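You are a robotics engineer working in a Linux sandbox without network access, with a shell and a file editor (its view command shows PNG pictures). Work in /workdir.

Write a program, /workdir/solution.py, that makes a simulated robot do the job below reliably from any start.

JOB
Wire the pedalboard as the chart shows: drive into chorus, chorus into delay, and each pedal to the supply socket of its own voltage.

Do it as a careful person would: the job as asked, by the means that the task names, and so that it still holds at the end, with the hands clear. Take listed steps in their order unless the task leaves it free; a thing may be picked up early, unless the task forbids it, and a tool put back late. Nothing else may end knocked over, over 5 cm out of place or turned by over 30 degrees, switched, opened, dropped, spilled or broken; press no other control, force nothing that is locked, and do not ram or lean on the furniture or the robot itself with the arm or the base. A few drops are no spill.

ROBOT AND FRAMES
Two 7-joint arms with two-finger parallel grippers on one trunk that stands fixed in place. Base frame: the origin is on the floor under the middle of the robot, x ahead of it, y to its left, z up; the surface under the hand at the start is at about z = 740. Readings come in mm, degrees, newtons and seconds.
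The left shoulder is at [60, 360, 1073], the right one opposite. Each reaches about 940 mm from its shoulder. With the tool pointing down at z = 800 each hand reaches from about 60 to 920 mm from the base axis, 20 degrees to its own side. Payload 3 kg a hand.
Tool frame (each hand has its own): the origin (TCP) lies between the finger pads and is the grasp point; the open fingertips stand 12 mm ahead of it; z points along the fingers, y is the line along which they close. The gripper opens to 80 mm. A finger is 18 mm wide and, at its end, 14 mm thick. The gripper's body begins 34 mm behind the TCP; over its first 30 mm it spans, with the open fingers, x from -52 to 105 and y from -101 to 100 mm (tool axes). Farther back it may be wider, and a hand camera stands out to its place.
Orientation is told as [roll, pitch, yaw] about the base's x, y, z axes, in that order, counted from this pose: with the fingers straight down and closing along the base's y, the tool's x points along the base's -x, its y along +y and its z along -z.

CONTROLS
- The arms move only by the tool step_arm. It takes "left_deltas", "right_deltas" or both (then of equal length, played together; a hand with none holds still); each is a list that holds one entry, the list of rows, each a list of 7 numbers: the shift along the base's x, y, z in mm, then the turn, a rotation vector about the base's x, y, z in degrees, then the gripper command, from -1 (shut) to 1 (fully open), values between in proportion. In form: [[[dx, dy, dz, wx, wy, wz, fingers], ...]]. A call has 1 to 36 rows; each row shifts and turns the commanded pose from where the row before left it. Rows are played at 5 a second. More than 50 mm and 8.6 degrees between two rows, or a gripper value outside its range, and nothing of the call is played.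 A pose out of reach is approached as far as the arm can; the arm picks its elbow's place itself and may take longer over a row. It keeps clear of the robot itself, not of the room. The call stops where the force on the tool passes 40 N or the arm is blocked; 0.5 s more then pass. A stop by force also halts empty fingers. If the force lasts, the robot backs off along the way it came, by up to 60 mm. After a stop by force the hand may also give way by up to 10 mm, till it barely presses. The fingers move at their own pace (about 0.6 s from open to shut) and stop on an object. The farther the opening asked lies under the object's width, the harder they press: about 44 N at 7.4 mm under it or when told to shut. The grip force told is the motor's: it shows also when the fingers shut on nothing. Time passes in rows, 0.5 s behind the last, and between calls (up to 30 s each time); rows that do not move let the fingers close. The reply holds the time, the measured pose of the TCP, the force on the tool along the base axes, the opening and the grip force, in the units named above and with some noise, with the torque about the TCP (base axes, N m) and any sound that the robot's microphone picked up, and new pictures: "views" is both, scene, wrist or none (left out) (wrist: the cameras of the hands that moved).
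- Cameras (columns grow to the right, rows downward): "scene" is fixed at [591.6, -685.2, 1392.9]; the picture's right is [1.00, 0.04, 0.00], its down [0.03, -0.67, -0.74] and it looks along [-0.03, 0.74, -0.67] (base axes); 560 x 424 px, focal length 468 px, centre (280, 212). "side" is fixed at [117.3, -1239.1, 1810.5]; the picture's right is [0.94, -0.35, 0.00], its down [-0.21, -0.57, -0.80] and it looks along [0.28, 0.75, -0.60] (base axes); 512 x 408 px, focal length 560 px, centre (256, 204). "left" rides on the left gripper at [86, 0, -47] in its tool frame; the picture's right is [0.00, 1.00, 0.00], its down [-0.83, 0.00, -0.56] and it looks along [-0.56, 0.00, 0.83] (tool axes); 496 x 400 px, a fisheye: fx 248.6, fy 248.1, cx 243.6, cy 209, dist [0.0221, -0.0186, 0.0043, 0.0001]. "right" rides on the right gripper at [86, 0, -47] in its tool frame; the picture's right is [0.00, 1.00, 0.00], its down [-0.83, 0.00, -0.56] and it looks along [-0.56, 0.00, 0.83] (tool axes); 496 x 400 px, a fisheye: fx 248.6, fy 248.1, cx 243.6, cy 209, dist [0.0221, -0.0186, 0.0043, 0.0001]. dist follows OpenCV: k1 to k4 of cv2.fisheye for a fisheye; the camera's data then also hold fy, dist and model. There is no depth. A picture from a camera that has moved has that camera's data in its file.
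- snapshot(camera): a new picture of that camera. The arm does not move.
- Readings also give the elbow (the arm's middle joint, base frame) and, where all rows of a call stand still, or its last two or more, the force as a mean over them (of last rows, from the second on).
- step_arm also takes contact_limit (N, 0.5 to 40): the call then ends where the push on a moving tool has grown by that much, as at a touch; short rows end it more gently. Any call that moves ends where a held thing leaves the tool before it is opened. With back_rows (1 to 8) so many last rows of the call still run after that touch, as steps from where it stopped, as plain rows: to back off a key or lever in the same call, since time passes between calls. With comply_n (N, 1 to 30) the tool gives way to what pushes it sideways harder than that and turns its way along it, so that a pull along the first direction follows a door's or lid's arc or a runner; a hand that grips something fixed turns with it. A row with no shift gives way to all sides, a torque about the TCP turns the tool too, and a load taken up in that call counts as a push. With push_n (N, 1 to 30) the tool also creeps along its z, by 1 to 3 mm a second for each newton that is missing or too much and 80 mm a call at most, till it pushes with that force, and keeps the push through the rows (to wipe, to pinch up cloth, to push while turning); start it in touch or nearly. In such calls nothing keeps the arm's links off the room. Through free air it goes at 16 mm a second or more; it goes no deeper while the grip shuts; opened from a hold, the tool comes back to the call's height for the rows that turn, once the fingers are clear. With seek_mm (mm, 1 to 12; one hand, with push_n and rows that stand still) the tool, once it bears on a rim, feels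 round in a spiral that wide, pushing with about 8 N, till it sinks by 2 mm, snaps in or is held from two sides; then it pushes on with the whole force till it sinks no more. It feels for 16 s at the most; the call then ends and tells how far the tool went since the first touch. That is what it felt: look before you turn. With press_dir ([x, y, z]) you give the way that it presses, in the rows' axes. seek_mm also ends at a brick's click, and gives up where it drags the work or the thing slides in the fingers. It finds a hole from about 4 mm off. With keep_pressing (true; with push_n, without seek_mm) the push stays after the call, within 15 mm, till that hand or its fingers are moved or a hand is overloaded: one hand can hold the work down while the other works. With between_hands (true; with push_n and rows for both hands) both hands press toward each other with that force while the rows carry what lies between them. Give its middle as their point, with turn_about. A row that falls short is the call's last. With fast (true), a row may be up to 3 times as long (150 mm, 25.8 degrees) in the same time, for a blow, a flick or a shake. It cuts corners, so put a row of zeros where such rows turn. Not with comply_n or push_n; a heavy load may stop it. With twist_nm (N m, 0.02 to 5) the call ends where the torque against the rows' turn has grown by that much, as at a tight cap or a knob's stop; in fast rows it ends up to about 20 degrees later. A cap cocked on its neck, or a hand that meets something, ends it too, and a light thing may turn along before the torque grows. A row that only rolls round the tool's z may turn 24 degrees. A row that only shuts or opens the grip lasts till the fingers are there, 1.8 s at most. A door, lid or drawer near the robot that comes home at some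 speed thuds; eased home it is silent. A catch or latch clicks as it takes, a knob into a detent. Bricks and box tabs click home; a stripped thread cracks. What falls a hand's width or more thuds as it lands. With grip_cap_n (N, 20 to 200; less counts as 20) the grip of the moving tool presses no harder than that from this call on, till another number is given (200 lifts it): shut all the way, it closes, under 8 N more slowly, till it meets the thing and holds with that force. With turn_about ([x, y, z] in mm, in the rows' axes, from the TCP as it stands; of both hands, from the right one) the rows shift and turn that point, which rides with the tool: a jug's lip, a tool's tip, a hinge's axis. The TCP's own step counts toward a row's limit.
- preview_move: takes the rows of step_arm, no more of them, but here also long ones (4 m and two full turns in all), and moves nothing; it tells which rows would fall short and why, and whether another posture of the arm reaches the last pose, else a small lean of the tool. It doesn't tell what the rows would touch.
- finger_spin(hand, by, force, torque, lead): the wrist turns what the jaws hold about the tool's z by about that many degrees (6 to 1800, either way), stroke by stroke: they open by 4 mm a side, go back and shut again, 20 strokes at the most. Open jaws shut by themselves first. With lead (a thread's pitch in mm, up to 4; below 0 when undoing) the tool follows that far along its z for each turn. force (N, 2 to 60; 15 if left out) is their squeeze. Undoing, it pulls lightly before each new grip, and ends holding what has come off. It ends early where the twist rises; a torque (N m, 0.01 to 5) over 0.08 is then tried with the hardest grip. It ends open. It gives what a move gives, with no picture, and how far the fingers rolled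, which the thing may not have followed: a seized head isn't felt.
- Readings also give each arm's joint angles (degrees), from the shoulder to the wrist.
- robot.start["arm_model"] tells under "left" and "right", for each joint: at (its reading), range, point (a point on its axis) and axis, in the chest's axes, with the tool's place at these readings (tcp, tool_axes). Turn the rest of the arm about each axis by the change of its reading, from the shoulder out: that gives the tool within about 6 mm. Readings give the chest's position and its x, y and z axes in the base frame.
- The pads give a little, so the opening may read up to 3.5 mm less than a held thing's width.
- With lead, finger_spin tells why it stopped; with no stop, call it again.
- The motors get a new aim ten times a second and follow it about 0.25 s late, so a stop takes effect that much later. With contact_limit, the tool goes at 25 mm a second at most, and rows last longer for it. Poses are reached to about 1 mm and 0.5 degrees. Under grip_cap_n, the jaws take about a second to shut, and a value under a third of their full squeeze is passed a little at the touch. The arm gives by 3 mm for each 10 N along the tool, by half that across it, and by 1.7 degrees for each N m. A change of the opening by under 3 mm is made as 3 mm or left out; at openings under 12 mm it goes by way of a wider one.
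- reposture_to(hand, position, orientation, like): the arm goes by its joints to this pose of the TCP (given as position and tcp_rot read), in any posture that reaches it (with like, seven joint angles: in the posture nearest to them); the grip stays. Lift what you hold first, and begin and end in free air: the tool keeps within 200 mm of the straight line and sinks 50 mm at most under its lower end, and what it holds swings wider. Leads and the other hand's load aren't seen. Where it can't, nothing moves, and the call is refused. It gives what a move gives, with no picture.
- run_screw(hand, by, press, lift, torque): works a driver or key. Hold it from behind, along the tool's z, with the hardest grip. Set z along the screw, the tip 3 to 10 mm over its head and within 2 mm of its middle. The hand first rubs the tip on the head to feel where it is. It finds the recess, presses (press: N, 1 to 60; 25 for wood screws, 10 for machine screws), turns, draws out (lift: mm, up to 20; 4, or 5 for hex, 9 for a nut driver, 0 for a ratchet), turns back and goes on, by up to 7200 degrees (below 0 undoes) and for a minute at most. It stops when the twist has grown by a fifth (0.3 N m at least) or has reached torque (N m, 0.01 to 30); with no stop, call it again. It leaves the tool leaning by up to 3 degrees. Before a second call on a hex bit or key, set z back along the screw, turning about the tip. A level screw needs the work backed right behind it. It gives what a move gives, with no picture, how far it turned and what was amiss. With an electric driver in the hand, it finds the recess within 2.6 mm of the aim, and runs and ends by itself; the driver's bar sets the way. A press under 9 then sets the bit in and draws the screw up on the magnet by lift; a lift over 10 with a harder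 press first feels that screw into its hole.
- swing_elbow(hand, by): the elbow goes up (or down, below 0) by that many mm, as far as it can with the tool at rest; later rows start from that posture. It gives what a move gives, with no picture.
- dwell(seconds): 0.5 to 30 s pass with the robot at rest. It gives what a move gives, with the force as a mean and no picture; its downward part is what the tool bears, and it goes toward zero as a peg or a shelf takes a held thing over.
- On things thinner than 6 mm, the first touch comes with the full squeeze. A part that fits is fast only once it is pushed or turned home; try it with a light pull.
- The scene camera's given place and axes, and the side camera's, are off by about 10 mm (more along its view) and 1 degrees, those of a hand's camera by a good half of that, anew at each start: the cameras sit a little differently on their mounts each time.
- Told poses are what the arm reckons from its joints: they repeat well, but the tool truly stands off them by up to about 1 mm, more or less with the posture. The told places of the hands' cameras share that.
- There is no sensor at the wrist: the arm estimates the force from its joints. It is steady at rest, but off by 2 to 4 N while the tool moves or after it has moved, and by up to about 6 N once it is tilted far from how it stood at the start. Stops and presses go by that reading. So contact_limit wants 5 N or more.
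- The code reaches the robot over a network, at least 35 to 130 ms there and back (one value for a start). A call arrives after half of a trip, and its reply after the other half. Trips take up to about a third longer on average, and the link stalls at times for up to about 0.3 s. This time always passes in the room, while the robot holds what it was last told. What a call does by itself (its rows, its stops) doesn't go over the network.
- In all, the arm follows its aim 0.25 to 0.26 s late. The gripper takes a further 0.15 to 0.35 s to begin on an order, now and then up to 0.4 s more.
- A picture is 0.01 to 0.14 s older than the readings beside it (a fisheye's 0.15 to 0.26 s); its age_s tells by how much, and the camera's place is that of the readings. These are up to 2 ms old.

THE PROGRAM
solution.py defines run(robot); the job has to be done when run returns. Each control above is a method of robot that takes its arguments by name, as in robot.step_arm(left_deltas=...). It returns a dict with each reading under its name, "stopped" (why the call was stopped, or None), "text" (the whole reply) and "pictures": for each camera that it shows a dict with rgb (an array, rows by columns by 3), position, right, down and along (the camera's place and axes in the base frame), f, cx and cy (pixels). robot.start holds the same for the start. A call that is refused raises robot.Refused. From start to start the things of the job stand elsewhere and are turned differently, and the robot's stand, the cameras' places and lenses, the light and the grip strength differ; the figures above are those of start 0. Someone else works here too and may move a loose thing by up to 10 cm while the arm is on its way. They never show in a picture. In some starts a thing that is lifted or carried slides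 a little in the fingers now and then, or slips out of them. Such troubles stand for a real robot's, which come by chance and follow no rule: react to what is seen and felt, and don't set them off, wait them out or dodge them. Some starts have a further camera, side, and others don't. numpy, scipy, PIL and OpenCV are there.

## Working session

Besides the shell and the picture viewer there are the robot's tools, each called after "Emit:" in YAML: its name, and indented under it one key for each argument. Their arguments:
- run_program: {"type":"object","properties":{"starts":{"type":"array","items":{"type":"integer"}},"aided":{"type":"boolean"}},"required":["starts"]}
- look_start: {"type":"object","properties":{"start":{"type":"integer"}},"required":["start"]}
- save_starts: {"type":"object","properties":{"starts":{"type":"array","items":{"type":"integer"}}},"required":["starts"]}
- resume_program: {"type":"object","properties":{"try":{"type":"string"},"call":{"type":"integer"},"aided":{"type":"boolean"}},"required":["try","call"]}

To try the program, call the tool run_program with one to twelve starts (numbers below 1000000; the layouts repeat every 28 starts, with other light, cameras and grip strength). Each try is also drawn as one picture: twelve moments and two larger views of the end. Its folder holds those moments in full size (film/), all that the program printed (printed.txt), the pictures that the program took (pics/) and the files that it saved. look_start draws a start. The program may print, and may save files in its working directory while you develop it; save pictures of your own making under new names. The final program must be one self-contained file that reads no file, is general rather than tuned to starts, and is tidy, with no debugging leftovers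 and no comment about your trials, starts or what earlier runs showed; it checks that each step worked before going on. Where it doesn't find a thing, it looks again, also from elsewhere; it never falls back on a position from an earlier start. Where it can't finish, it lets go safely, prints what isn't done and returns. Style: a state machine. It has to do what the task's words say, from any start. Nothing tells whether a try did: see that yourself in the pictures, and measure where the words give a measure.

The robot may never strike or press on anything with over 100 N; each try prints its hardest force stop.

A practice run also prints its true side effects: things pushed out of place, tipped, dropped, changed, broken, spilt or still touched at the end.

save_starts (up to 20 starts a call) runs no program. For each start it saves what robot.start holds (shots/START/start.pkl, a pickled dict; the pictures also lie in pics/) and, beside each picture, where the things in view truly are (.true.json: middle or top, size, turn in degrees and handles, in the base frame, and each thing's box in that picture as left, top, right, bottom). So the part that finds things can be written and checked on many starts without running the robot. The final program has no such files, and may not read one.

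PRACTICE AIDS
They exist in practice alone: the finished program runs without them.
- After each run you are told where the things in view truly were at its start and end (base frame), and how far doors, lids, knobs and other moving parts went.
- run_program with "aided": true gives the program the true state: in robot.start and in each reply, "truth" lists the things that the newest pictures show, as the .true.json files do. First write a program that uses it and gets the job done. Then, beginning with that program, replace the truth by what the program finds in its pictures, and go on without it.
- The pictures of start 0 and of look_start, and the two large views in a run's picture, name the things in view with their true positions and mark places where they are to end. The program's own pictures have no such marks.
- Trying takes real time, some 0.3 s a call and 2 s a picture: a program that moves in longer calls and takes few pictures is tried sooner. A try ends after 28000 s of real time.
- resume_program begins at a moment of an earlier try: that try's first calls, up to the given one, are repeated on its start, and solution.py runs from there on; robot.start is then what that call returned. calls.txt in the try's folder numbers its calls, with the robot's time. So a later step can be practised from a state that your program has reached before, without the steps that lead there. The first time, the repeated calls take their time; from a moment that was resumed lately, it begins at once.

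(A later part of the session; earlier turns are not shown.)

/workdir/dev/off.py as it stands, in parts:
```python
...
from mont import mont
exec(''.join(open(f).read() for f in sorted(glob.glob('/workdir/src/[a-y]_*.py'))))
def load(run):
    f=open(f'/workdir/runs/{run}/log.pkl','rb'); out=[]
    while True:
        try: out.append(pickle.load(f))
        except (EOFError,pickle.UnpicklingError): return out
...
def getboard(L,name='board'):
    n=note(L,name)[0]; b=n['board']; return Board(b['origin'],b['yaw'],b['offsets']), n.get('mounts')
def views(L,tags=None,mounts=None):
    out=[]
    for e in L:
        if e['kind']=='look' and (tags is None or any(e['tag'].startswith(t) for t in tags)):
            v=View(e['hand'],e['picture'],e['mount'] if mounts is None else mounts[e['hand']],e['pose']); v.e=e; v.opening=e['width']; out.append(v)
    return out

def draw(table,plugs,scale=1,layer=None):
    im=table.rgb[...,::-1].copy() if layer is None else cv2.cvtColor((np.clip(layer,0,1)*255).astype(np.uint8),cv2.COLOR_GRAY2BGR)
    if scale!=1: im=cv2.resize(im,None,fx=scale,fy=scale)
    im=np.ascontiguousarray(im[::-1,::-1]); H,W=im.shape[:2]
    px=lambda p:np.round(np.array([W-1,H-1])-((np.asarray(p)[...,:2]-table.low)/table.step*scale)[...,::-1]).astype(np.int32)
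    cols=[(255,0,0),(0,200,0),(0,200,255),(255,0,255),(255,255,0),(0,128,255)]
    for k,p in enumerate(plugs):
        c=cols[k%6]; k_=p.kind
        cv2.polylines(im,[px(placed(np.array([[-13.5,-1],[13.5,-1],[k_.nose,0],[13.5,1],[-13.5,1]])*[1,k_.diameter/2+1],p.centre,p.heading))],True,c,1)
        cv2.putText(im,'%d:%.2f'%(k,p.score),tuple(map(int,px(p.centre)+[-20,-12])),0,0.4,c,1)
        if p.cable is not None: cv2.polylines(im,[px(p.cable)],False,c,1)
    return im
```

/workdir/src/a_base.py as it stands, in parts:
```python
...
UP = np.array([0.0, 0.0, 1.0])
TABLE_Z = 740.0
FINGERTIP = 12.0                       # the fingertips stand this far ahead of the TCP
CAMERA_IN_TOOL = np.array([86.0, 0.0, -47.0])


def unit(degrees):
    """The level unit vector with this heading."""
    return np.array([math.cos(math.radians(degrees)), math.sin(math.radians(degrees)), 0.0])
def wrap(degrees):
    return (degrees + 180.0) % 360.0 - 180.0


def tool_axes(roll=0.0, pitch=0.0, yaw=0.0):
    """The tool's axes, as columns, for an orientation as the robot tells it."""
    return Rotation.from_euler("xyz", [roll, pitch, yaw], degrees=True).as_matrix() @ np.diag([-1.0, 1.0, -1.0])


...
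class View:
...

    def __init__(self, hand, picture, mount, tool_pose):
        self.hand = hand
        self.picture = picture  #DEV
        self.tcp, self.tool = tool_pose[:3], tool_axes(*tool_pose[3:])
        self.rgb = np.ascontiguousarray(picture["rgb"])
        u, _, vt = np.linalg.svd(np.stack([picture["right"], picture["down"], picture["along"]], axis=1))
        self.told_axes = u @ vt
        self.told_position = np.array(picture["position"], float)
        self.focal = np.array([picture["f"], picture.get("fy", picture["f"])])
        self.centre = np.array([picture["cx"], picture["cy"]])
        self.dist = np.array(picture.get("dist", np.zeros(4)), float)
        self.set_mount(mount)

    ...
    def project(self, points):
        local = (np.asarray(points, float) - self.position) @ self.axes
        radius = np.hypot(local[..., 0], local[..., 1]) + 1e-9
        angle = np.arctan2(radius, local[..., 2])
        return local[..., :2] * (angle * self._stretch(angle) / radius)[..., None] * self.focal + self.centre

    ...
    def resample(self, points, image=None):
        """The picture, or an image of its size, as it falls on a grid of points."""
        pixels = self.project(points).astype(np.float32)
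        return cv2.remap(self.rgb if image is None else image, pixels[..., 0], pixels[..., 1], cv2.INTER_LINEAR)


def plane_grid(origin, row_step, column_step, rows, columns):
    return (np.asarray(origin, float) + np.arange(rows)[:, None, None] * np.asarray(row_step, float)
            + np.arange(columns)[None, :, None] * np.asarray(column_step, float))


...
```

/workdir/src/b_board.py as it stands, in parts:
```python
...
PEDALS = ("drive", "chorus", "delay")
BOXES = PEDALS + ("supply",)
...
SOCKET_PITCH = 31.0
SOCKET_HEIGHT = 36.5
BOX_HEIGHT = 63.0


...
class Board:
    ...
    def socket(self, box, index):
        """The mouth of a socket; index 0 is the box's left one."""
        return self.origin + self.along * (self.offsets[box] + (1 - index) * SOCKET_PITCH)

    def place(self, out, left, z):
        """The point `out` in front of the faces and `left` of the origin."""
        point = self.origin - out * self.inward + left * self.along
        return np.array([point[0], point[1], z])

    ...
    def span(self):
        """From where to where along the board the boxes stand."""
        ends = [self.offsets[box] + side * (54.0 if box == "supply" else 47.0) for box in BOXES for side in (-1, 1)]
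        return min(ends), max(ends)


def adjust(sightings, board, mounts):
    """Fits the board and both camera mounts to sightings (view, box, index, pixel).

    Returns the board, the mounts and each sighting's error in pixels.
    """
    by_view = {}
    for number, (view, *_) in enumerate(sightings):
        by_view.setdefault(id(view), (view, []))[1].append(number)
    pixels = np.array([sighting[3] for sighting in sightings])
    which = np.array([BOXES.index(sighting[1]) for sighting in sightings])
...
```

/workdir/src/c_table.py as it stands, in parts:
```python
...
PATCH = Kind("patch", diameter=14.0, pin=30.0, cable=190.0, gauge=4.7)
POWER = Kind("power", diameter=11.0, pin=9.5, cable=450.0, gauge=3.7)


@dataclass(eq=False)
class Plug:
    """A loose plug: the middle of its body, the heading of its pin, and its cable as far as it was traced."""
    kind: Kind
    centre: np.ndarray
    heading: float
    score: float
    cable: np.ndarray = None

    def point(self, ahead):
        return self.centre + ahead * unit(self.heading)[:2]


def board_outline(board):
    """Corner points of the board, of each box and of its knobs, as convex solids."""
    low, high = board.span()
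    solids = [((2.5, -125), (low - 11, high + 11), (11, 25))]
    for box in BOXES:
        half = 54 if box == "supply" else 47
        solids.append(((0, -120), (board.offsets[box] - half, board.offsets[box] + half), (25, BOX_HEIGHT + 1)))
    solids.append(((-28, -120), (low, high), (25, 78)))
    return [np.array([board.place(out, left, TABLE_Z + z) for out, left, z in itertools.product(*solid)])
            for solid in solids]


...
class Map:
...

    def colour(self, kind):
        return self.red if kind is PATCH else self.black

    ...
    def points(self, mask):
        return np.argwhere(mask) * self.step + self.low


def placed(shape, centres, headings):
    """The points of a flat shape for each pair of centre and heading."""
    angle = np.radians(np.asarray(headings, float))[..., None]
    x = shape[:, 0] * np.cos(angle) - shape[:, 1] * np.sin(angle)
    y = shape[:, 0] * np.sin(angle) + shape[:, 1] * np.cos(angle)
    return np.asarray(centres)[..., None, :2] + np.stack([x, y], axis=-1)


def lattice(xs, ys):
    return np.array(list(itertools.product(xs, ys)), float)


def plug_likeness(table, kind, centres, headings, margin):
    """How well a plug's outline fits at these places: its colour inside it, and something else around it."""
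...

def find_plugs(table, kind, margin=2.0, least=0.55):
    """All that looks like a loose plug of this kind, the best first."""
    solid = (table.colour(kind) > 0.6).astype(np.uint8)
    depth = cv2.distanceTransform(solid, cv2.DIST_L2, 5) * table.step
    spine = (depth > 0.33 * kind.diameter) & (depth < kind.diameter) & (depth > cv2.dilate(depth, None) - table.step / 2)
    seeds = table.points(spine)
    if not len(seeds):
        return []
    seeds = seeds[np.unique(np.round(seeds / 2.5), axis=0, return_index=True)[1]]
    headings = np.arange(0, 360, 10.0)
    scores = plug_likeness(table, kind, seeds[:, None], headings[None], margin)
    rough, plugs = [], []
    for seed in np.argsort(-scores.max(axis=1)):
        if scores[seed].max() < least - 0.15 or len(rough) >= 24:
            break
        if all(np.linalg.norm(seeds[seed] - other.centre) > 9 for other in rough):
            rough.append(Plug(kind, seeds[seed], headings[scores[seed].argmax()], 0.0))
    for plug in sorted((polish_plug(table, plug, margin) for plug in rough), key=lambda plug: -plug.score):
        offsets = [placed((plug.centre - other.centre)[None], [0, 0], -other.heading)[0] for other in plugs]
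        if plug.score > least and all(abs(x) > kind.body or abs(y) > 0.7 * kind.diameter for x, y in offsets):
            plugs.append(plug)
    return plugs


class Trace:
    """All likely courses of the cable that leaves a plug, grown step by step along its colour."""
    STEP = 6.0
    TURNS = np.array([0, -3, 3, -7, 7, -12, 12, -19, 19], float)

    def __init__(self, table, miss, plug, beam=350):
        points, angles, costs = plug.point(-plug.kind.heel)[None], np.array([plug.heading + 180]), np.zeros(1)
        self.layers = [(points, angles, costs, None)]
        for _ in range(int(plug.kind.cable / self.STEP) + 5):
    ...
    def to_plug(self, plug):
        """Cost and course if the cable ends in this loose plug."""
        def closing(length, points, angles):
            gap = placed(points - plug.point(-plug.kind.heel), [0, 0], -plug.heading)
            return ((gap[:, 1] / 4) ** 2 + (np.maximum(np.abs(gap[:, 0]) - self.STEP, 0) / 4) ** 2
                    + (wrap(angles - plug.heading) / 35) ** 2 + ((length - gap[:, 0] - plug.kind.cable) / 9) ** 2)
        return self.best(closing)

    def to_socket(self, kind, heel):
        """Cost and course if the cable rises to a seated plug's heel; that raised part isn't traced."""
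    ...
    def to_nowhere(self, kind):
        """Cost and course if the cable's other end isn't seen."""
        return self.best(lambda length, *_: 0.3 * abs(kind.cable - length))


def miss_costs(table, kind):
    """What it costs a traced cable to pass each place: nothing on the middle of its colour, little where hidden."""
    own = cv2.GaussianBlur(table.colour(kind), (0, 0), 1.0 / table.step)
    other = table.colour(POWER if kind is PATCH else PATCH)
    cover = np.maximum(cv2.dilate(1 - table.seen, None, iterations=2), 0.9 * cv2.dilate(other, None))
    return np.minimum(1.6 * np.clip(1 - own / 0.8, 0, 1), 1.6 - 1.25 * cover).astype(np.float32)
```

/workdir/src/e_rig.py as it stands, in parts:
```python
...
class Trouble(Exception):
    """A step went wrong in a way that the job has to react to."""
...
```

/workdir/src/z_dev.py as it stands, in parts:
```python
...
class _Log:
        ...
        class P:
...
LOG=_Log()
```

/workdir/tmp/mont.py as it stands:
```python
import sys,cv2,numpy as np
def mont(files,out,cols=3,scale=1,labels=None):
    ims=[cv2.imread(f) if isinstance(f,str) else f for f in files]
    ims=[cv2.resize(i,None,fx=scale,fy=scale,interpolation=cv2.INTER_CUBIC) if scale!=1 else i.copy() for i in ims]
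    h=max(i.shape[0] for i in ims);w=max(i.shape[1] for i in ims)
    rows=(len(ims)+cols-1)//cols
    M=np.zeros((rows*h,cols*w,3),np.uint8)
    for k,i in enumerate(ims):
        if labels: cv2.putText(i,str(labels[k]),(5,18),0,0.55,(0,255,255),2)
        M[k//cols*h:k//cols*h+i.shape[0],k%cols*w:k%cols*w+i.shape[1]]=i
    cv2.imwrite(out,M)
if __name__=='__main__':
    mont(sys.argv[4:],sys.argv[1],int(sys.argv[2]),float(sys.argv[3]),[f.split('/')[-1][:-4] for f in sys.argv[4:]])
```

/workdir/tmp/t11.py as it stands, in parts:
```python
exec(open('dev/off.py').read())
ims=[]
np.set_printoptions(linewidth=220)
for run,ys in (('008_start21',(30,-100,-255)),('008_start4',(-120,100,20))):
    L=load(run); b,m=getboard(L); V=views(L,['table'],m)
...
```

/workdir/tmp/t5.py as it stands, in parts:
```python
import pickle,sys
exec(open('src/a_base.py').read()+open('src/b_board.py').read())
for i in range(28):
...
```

View /workdir/tmp/a.png

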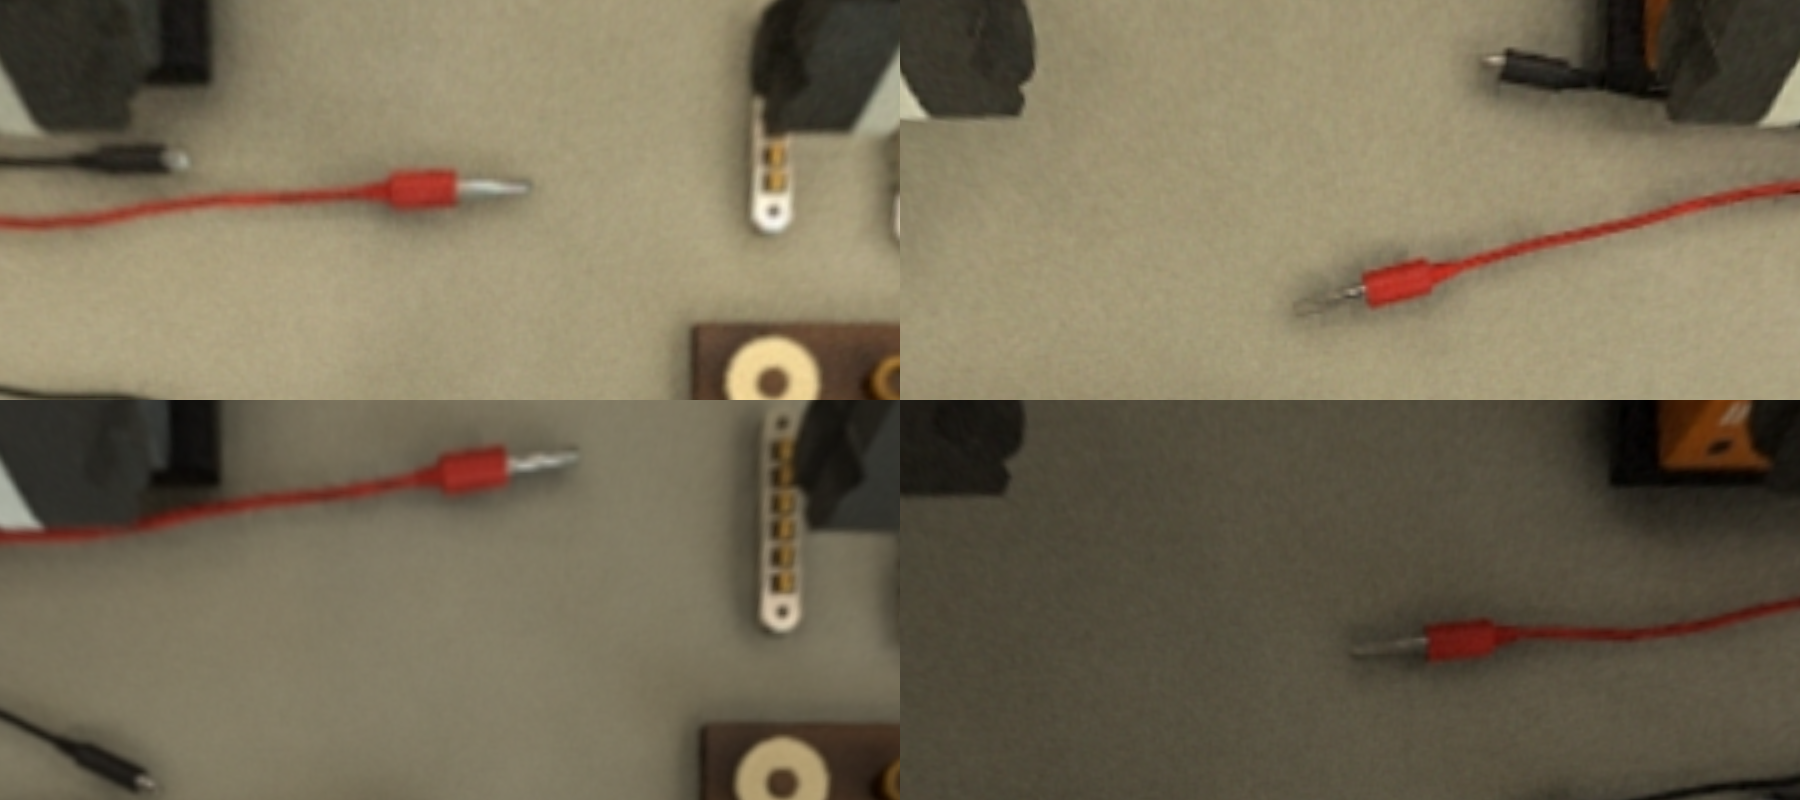

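```bash
cd /workdir && python3 - <<'E'
s=open('src/c_table.py').read()
a=s.index('def board_outline'); b=s.index('    def colour(self, kind):')
s=s[:a]+'''def outline(view, corners):
    """The convex outline in the picture of a box, given by its eight corners in binary order."""
    blend = np.linspace(0, 1, 5)[:, None]
    edges = [corners[a] + blend * (corners[a | bit] - corners[a]) for a in range(8) for bit in (1, 2, 4)]
    return cv2.convexHull(np.round(view.project(np.concatenate(edges))).astype(np.int32))


def open_sight(view, board):
    """The pixels that show neither the lens's rim, nor the own hand, nor the board."""
    rows, columns = view.rgb.shape[:2]
    mask = np.zeros((rows, columns), np.uint8)
    cv2.circle(mask, np.round(view.centre).astype(int), int(1.03 * view.focal[0]), 255, -1)
    mask[:2], mask[:, :2], mask[:, -2:], mask[-60:] = 0, 0, 0, 0
    half = view.opening / 2
    for side, (length, breadth, height) in itertools.product((-1, 1), FINGER_SHAPE):
        corners = lattice((-length - 2, length + 2), side * (half + np.add(breadth, (-3, 3))), np.add(height, (-2, 3)))
        cv2.fillConvexPoly(mask, outline(view, view.tcp + corners @ view.tool.T), 0)
    for outs, lefts, heights in board.solids():
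        cuts = np.linspace(*lefts, 17)
        for piece in zip(cuts, cuts[1:]):
            corners = np.array([board.place(*corner) for corner in itertools.product(outs, piece, heights)])
            if np.linalg.norm(corners.mean(axis=0)[:2] - view.position[:2]) < 500:
                cv2.fillConvexPoly(mask, outline(view, corners), 0)
    return mask


class Map:
    """A level plane seen from above, pieced together from views: how black and how red it is at each place."""

    def __init__(self, views, board, low, high, step, height):
        self.low, self.step = np.array(low, float), step
        shape = np.ceil((np.array(high) - low) / step).astype(int)
        self.rgb = np.zeros((*shape, 3), np.uint8)  #DEV
        self.black, self.red = np.zeros(shape, np.float32), np.zeros(shape, np.float32)
        nearest = np.full(shape, np.inf, np.float32)
        for view in views:
            first = np.clip((view.position[:2] - 400 - self.low) / step, 0, shape - 1).astype(int)
            last = np.clip((view.position[:2] + 400 - self.low) / step, first + 1, shape).astype(int)
            window = np.s_[first[0]:last[0], first[1]:last[1]]
            grid = plane_grid([*(self.low + first * step), TABLE_Z + height], [step, 0, 0], [0, step, 0],
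                              *(last - first))
            layers = view.resample(grid, np.dstack([view.rgb, open_sight(view, board)]))
            rgb, seen = layers[..., :3], layers[..., 3] > 250
            border = cv2.distanceTransform(seen.astype(np.uint8), cv2.DIST_L2, 3) * step
            distance = np.linalg.norm(grid[..., :2] - view.position[:2], axis=-1) + 25 * np.maximum(12 - border, 0)
            better = seen & (distance < nearest[window])
            self.rgb[window][better] = rgb[better]  #DEV
            for whole, part in zip((nearest, self.black, self.red), (distance, *self._classify(rgb, seen))):
                whole[window][better] = part[better]
        self.seen = np.isfinite(nearest).astype(np.float32)

    def _classify(self, rgb, seen):
        """Black is what is much darker than the table right around it, so that shadows don't count."""
        def disc(diameter):
            return cv2.getStructuringElement(cv2.MORPH_ELLIPSE, (int(diameter / self.step) | 1,) * 2)

        red, green, blue = (cv2.GaussianBlur(rgb[..., k].astype(np.float32), (0, 0), 0.6) for k in range(3))
        level = np.round(green).astype(np.uint8)
        ground = cv2.morphologyEx(cv2.medianBlur(level * seen, 3), cv2.MORPH_CLOSE, disc(27)).astype(np.float32)
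        floor = cv2.erode(np.where(seen, level, 255).astype(np.uint8), disc(7))
        black = np.clip(((ground - green) / np.maximum(ground - floor, 0.4 * ground + 3) - 0.35) / 0.45, 0, 1)
        redness = np.clip(((red - 2 * green + blue) / (red + 20) - 0.1) / 0.4, 0, 1)
        return black * (1 - np.minimum(2 * redness, 1)), redness

'''+s[b:]
s=s.replace('''def lattice(xs, ys):
    return np.array(list(itertools.product(xs, ys)), float)


''','')
a=s.index('def find_plugs'); b=s.index('class Trace')
s=s[:a]+'''def overlap(plug, other):
    x, y = placed((plug.centre - other.centre)[None], [0, 0], -other.heading)[0]
    return abs(x) < plug.kind.body and abs(y) < 0.7 * plug.kind.diameter


def find_plugs(table, kind, margin=2.0, least=0.55):
    """All that looks like a loose plug of this kind, the best first; a doubtful one is listed both ways round."""
    solid = (table.colour(kind) > 0.5).astype(np.uint8)
    depth = cv2.distanceTransform(solid, cv2.DIST_L2, 5) * table.step
    ridge = depth > cv2.dilate(depth, None) - table.step / 2
    seeds = table.points(ridge & (depth > 0.3 * kind.diameter))
    if not len(seeds):
        return []
    seeds = seeds[np.unique(np.round(seeds / 2.5), axis=0, return_index=True)[1]]
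    headings = np.arange(0, 360, 10.0)
    scores = plug_likeness(table, kind, seeds[:, None], headings[None], margin)
    rough, plugs = [], []
    for seed, turn in zip(*np.unravel_index(np.argsort(-scores, axis=None), scores.shape)):
        if scores[seed, turn] < least - 0.12 or len(rough) >= 30:
            break
        if all(np.linalg.norm(seeds[seed] - other.centre) > 12 or abs(wrap(headings[turn] - other.heading)) > 90
               for other in rough):
            rough.append(Plug(kind, seeds[seed], headings[turn], 0.0))
    for plug in sorted((polish_plug(table, plug, margin) for plug in rough), key=lambda plug: -plug.score):
        rivals = [other for other in plugs if overlap(plug, other)]
        if plug.score > least and all(abs(wrap(plug.heading - other.heading)) > 90 and other.score < plug.score + 0.2
                                      for other in rivals):
            plugs.append(plug)
    return plugs[:14]


'''+s[b:]
s+='''

def sort_out(table, kind, free_leads, tether=None, suspicion=lambda plug: 0.0):
    """Tells which loose plugs are real and which of them belongs to the lead that hangs from the heel `tether`.

    Returns the plugs of the leads that are loose at both ends, the tethered plug or None, and by how much that
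    choice of it beats the next best. `suspicion` is an extra cost of taking a plug for the tethered one.
    """
    plugs, miss = find_plugs(table, kind), miss_costs(table, kind)
    traces = {plug: Trace(table, miss, plug) for plug in plugs}
    doubt = {plug: 30 * max(0.9 - plug.score, 0) for plug in plugs}
    leads = {(plug,): doubt[plug] + traces[plug].to_nowhere(kind)[0] + 14 for plug in plugs}
    for a, b in itertools.combinations(plugs, 2):
        if np.linalg.norm(a.centre - b.centre) < kind.cable + 2 * kind.heel + 25 and not overlap(a, b):
            leads[a, b] = doubt[a] + doubt[b] + min(traces[a].to_plug(b)[0], traces[b].to_plug(a)[0])
    leads = sorted(((cost, ends) for ends, cost in leads.items() if cost < UNSEEN_LEAD), key=lambda lead: lead[0])

    def cheapest(count, options, taken):
        best = (count * UNSEEN_LEAD, ())
        for number, (cost, ends) in enumerate(options if count else ()):
            if not any(overlap(end, other) for end in ends for other in taken):
                rest, others = cheapest(count - 1, options[number + 1:], taken + ends)
                best = min(best, (cost + rest, ends + others), key=lambda entry: entry[0])
        return best

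    cost, free = cheapest(free_leads, leads, ())
    choices = [(cost + UNSEEN_LEAD, free, None)]
    for plug in plugs if tether is not None else ():
        own = doubt[plug] + traces[plug].to_socket(kind, tether)[0] + suspicion(plug)
        if own < 2 * UNSEEN_LEAD:
            cost, free = cheapest(free_leads, leads, (plug,))
            choices.append((own + cost, free, plug))
    choices.sort(key=lambda choice: choice[0])
    LOG.sorted = (plugs, leads, choices, traces)  #DEV
    _, free, tethered = choices[0]
    rivals = [cost for cost, _, plug in choices[1:] if not (plug and tethered and overlap(plug, tethered))]
    return list(free), tethered, min(rivals, default=np.inf) - choices[0][0]
'''
s=s.replace('''@dataclass(eq=False)
class Plug:
    """A loose plug: the middle of its body, the heading of its pin, and its cable as far as it was traced."""''','''@dataclass(eq=False)
class Plug:
    """A plug as seen from above: the middle of its body and the heading of its pin."""''').replace("    cable: np.ndarray = None\n","")
s=s.replace('''gauge=3.7)
''','''gauge=3.7)
UNSEEN_LEAD = 45.0                     # the cost of leaving a lead unexplained, against the costs of traced cables
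''')
open('src/c_table.py','w').write(s)
s=open('src/a_base.py').read()
s=s.replace('''def __init__(self, hand, picture, mount, tool_pose):
        self.hand = hand''','''def __init__(self, hand, picture, mount, tool_pose, opening):
        self.hand, self.opening = hand, opening''')
s=s.replace('''def tool_axes(''','''def lattice(*axes):
    return np.array(list(itertools.product(*axes)), float)


def tool_axes(''')
s=s.replace('''CAMERA_IN_TOOL = np.array([86.0, 0.0, -47.0])
''','''CAMERA_IN_TOOL = np.array([86.0, 0.0, -47.0])
FINGER_SHAPE = ((9, (0, 14), (-10, 12)), (11, (3, 27), (-34, -8)))      # half x, y outward from the pad, z
HAND_SHAPE = (((-20, 20), (-102, 102), (-90, -34)), ((65, 106), (-22, 22), (-90, -45)),
              ((-53, -28), (-22, 22), (-90, -47)))                      # body, camera and connector, in tool axes
''')
open('src/a_base.py','w').write(s)
s=open('src/b_board.py').read()
s=s.replace('''        return min(ends), max(ends)
''','''        return min(ends), max(ends)

    def middle(self):
        return float(np.mean(self.span()))

    def solids(self):
        """The plate, the boxes and their knobs as ranges of out, left and z."""
        low, high = self.span()
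        return [((-135, 2.5), (low - 11, high + 11), (TABLE_Z + 11, TABLE_Z + 25)),
                ((-120, 0), (low, high), (TABLE_Z + 25, TABLE_Z + 64)),
                ((-120, -24), (low, high), (TABLE_Z + 25, TABLE_Z + 77))]
''').replace("BOX_HEIGHT = 63.0\n","")
s+='''

def label_picture(views, board, box, index):
    """The white print over a socket, seen straight on, from the view that faces it best."""
    middle = board.socket(box, index) + LABEL_HEIGHT * UP

    def clearness(view):
        offset = middle - view.position
        column, row = view.project(middle)
        in_sight = 40 < column < view.rgb.shape[1] - 40 and 40 < row < view.centre[1] + 60
        return in_sight * (offset @ board.inward) / np.linalg.norm(offset) ** 2

    step = 0.33
    grid = plane_grid(middle + 15.5 * board.along + 8.5 * UP, -step * UP, -step * board.along, 52, 94)
    ink = max(views, key=clearness).resample(grid).min(axis=2).astype(np.float32)
    paper, white = np.percentile(ink, [35, 97])
    return cv2.GaussianBlur(np.clip((ink - paper) / (white - paper + 1), 0, 1), (0, 0), 1.0)


def read_wiring(views, board):
    """The links that the chart asks for, as (kind of lead, socket, socket), with the sockets told by their labels."""
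    labels = {(box, index): label_picture(views, board, box, index) for box in BOXES for index in range(3)}

    def likeness(a, b):
        return max(cv2.matchTemplate(labels[p], labels[q][5:-5, 4:-4], cv2.TM_CCOEFF_NORMED).max()
                   for p, q in ((a, b), (b, a)))

    def breadth(socket):
        inked = np.flatnonzero(labels[socket].max(axis=0) > 0.6)
        return np.ptp(inked) if len(inked) else 0

    inputs = {box: min((0, 2), key=lambda index: breadth((box, index))) for box in PEDALS}    # IN is shorter than OUT
    fits = np.array([[likeness((box, 1), ("supply", index)) for index in range(3)] for box in PEDALS])
    totals = sorted((fits[range(3), order].sum(), order) for order in itertools.permutations(range(3)))
    LOG.labels = (labels, fits, [breadth((box, k)) for box in PEDALS for k in (0, 2)])  #DEV
    if totals[-1][0] - totals[-2][0] < 0.06:
        raise Trouble("the voltages on the labels can't be told apart")
    return ([(PATCH, (a, 2 - inputs[a]), (b, inputs[b])) for a, b in zip(PEDALS, PEDALS[1:])]
            + [(POWER, (box, 1), ("supply", index)) for box, index in zip(PEDALS, totals[-1][1])])
'''
s=s.replace("SOCKET_HEIGHT = 36.5\n","SOCKET_HEIGHT = 36.5\nLABEL_HEIGHT = 15.0\n")
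open('src/b_board.py','w').write(s)
s=open('dev/off.py').read()
s=s.replace("'/workdir/src/[a-y]_*.py'","'/workdir/src/[a-z]_*.py'").replace("e['pose']); v.e=e; v.opening=e['width']","e['pose'],e['width']); v.e=e").replace("if p.cable is not None","if getattr(p,'cable',None) is not None")
s+='''
np.set_printoptions(suppress=True,precision=1,linewidth=200)
'''
open('dev/off.py','w').write(s)
E
cat > tmp/t8.py <<'E'
exec(open('dev/off.py').read())
ims=[];lab=[]
for run in ('008_start21','008_start4'):
    L=load(run); b,m=getboard(L); V=views(L,['table'],m);t=time.time()
    T=Map(V,b,b.origin[:2]+[-400,-560],b.origin[:2]+[120,560],1.0,5); print(time.time()-t)
    allp=[]
    for kind,n in ((POWER,3),(PATCH,2)):
        F,_,_=sort_out(T,kind,n); P,leads,ch,tr=LOG.sorted
        print(time.time()-t,[(np.round(p.centre).tolist(),round(p.heading),round(p.score,2),p in F) for p in P]); print([(round(c,1),[P.index(p) for p in e]) for c,e in leads][:8])
        allp+=F
    ims+=[draw(T,allp),draw(T,[],layer=T.black+.5*T.red+.25*(1-T.seen))]
    print([(k.name,a,c) for k,a,c in read_wiring(views(L,['calib'],m),b)]); print(LOG.labels[1]*100,LOG.labels[2])
    lab.append(np.hstack(list(LOG.labels[0].values())))
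ims.append(cv2.cvtColor((np.vstack(lab)*255).astype(np.uint8),cv2.COLOR_GRAY2BGR))
mont(ims,'tmp/a.png',2,0.85)
E
python3 tmp/t8.py
```

```text
1.344862699508667
3.77192759513855 [([654.0, -258.0], -89, 1.0, True), ([605.0, 93.0], 81, 0.98, True), ([524.0, -391.0], -100, 0.97, True), ([492.0, 189.0], 100, 0.94, True), ([407.0, -258.0], -142, 0.93, True), ([690.0, 233.0], 77, 0.92, True), ([584.0, -492.0], 98, 0.83, False), ([492.0, 185.0], -77, 0.8, False), ([688.0, 226.0], -97, 0.78, False), ([582.0, -557.0], -83, 0.75, False), ([575.0, -484.0], -6, 0.74, False), ([564.0, -485.0], -173, 0.73, False), ([654.0, -516.0], -174, 0.71, False), ([577.0, -545.0], 111, 0.7, False)]
[(2.1, [1, 2]), (2.1, [3, 4]), (6.9, [0, 5]), (15.9, [1]), (16.0, [2]), (16.1, [3]), (16.2, [4]), (21.0, [5])]
4.105715036392212 [([648.0, 60.0], -82, 0.99, True), ([606.0, 288.0], 105, 0.98, True), ([643.0, -371.0], -87, 0.94, True), ([633.0, -140.0], 91, 0.93, True)]
[(2.0, [0, 1]), (14.7, [2, 3]), (16.3, [1]), (16.6, [0]), (29.1, [2]), (29.4, [3])]Traceback (most recent call last):
  File "/workdir/tmp/t8.py", line 12, in <module>
    print([(k.name,a,c) for k,a,c in read_wiring(views(L,['calib'],m),b)]); print(LOG.labels[1]*100,LOG.labels[2])
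                                     ~~~~~~~~~~~^^^^^^^^^^^^^^^^^^^^^^^^
  File "<string>", line 306, in read_wiring
  File "<string>", line 298, in likeness
  File "<string>", line 298, in <genexpr>
cv2.error: OpenCV(4.12.0) /io/opencv/modules/imgproc/src/templmatch.cpp:1168: error: (-215:Assertion failed) (depth == CV_8U || depth == CV_32F) && type == _templ.type() && _img.dims() <= 2 in function 'matchTemplate'
```

View /workdir/tmp/a.png

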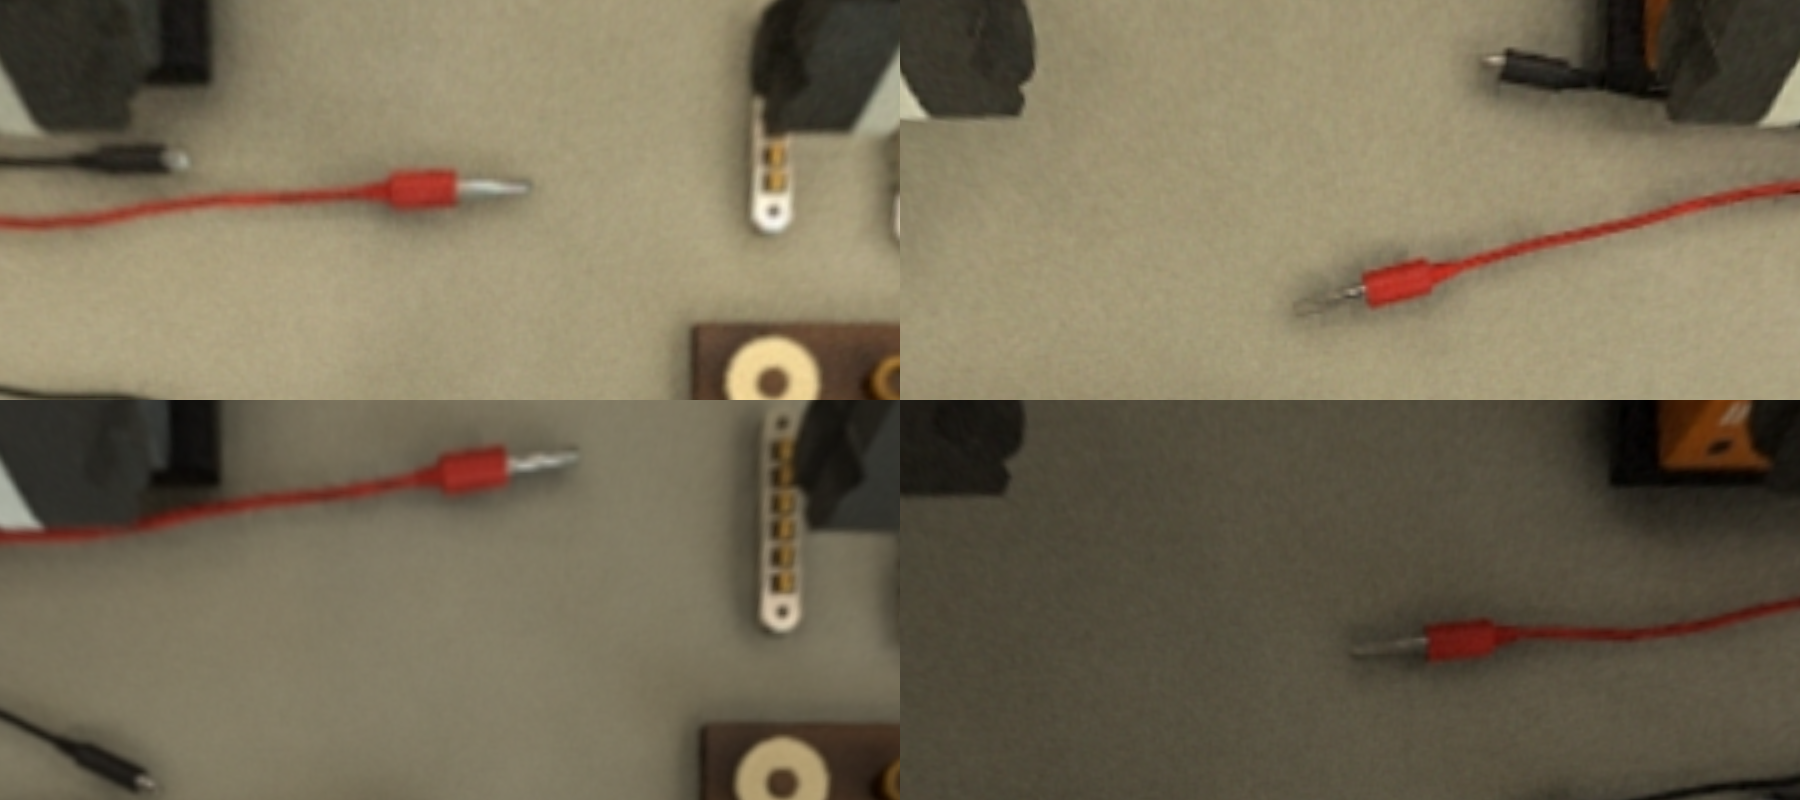

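```bash
cd /workdir && sed -i 's/paper, white = np.percentile(ink, \[35, 97\])/paper, white = np.percentile(ink, [35, 97]).tolist()/' src/b_board.py && python3 tmp/t8.py | cut -c1-600
```

```text
1.0829012393951416
4.380388021469116 [([654.0, -258.0], -89, 1.0, True), ([605.0, 93.0], 81, 0.98, True), ([524.0, -391.0], -100, 0.97, True), ([492.0, 189.0], 100, 0.94, True), ([407.0, -258.0], -142, 0.93, True), ([690.0, 233.0], 77, 0.92, True), ([584.0, -492.0], 98, 0.83, False), ([492.0, 185.0], -77, 0.8, False), ([688.0, 226.0], -97, 0.78, False), ([582.0, -557.0], -83, 0.75, False), ([575.0, -484.0], -6, 0.74, False), ([564.0, -485.0], -173, 0.73, False), ([654.0, -516.0], -174, 0.71, False), ([577.0, -545.0], 111, 0.7, False)]
[(2.1, [1, 2]), (2.1, [3, 4]), (6.9, [0, 5]), (15.9, [1]), (16.0, [2]), (16.1, [3]), (16.2, [4]), (21.0, [5])]
4.877918243408203 [([648.0, 60.0], -82, 0.99, True), ([606.0, 288.0], 105, 0.98, True), ([643.0, -371.0], -87, 0.94, True), ([633.0, -140.0], 91, 0.93, True)]
[(2.0, [0, 1]), (14.7, [2, 3]), (16.3, [1]), (16.6, [0]), (29.1, [2]), (29.4, [3])]
[('patch', ('drive', 2), ('chorus', 0)), ('patch', ('chorus', 2), ('delay', 0)), ('power', ('drive', 1), ('supply', 0)), ('power', ('chorus', 1), ('supply', 2)), ('power', ('delay', 1), ('supply', 1))]
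[[97.7 90.5 46. ]
 [43.7 35.5 96.9]
 [93.2 98.3 38. ]] [np.int64(65), np.int64(73), np.int64(36), np.int64(72), np.int64(37), np.int64(71)]
1.190819501876831
4.981005430221558 [([641.0, -311.0], -92, 0.99, True), ([652.0, 278.0], 103, 0.98, True), ([673.0, -195.0], -115, 0.98, True), ([598.0, -161.0], -89, 0.96, True), ([592.0, 330.0], 93, 0.94, True), ([656.0, 180.0], 90, 0.87, True), ([685.0, -442.0], 99, 0.84, False), ([745.0, -448.0], 172, 0.8, False), ([794.0, -450.0], -1, 0.75, False), ([677.0, -434.0], -8, 0.74, False), ([657.0, 175.0], -111, 0.73, False), ([668.0, -435.0], -171, 0.7, False), ([683.0, -478.0], 48, 0.69, False), ([749.0, -448.0], 10, 0.68, False)]
[(1.7, [3, 4]), (2.1, [1, 2]), (2.7, [0, 5]), (15.6, [3]), (16.0, [1]), (16.0, [4]), (16.2, [0]), (16.3, [2])]
5.486762762069702 [([750.0, 87.0], -83, 0.99, True), ([760.0, -109.0], 101, 0.97, True), ([724.0, 317.0], 96, 0.97, True), ([791.0, -338.0], -81, 0.95, True)]
[(1.8, [0, 2]), (5.0, [1, 3]), (16.1, [2]), (16.3, [0]), (19.3, [3]), (19.6, [1])]
[('patch', ('drive', 2), ('chorus', 0)), ('patch', ('chorus', 2), ('delay', 0)), ('power', ('drive', 1), ('supply', 0)), ('power', ('chorus', 1), ('supply', 2)), ('power', ('delay', 1), ('supply', 1))]
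[[98.9 91.4 50.3]
 [48.9 33.  98.1]
 [92.4 99.  37.3]] [np.int64(36), np.int64(71), np.int64(36), np.int64(73), np.int64(37), np.int64(73)]
```

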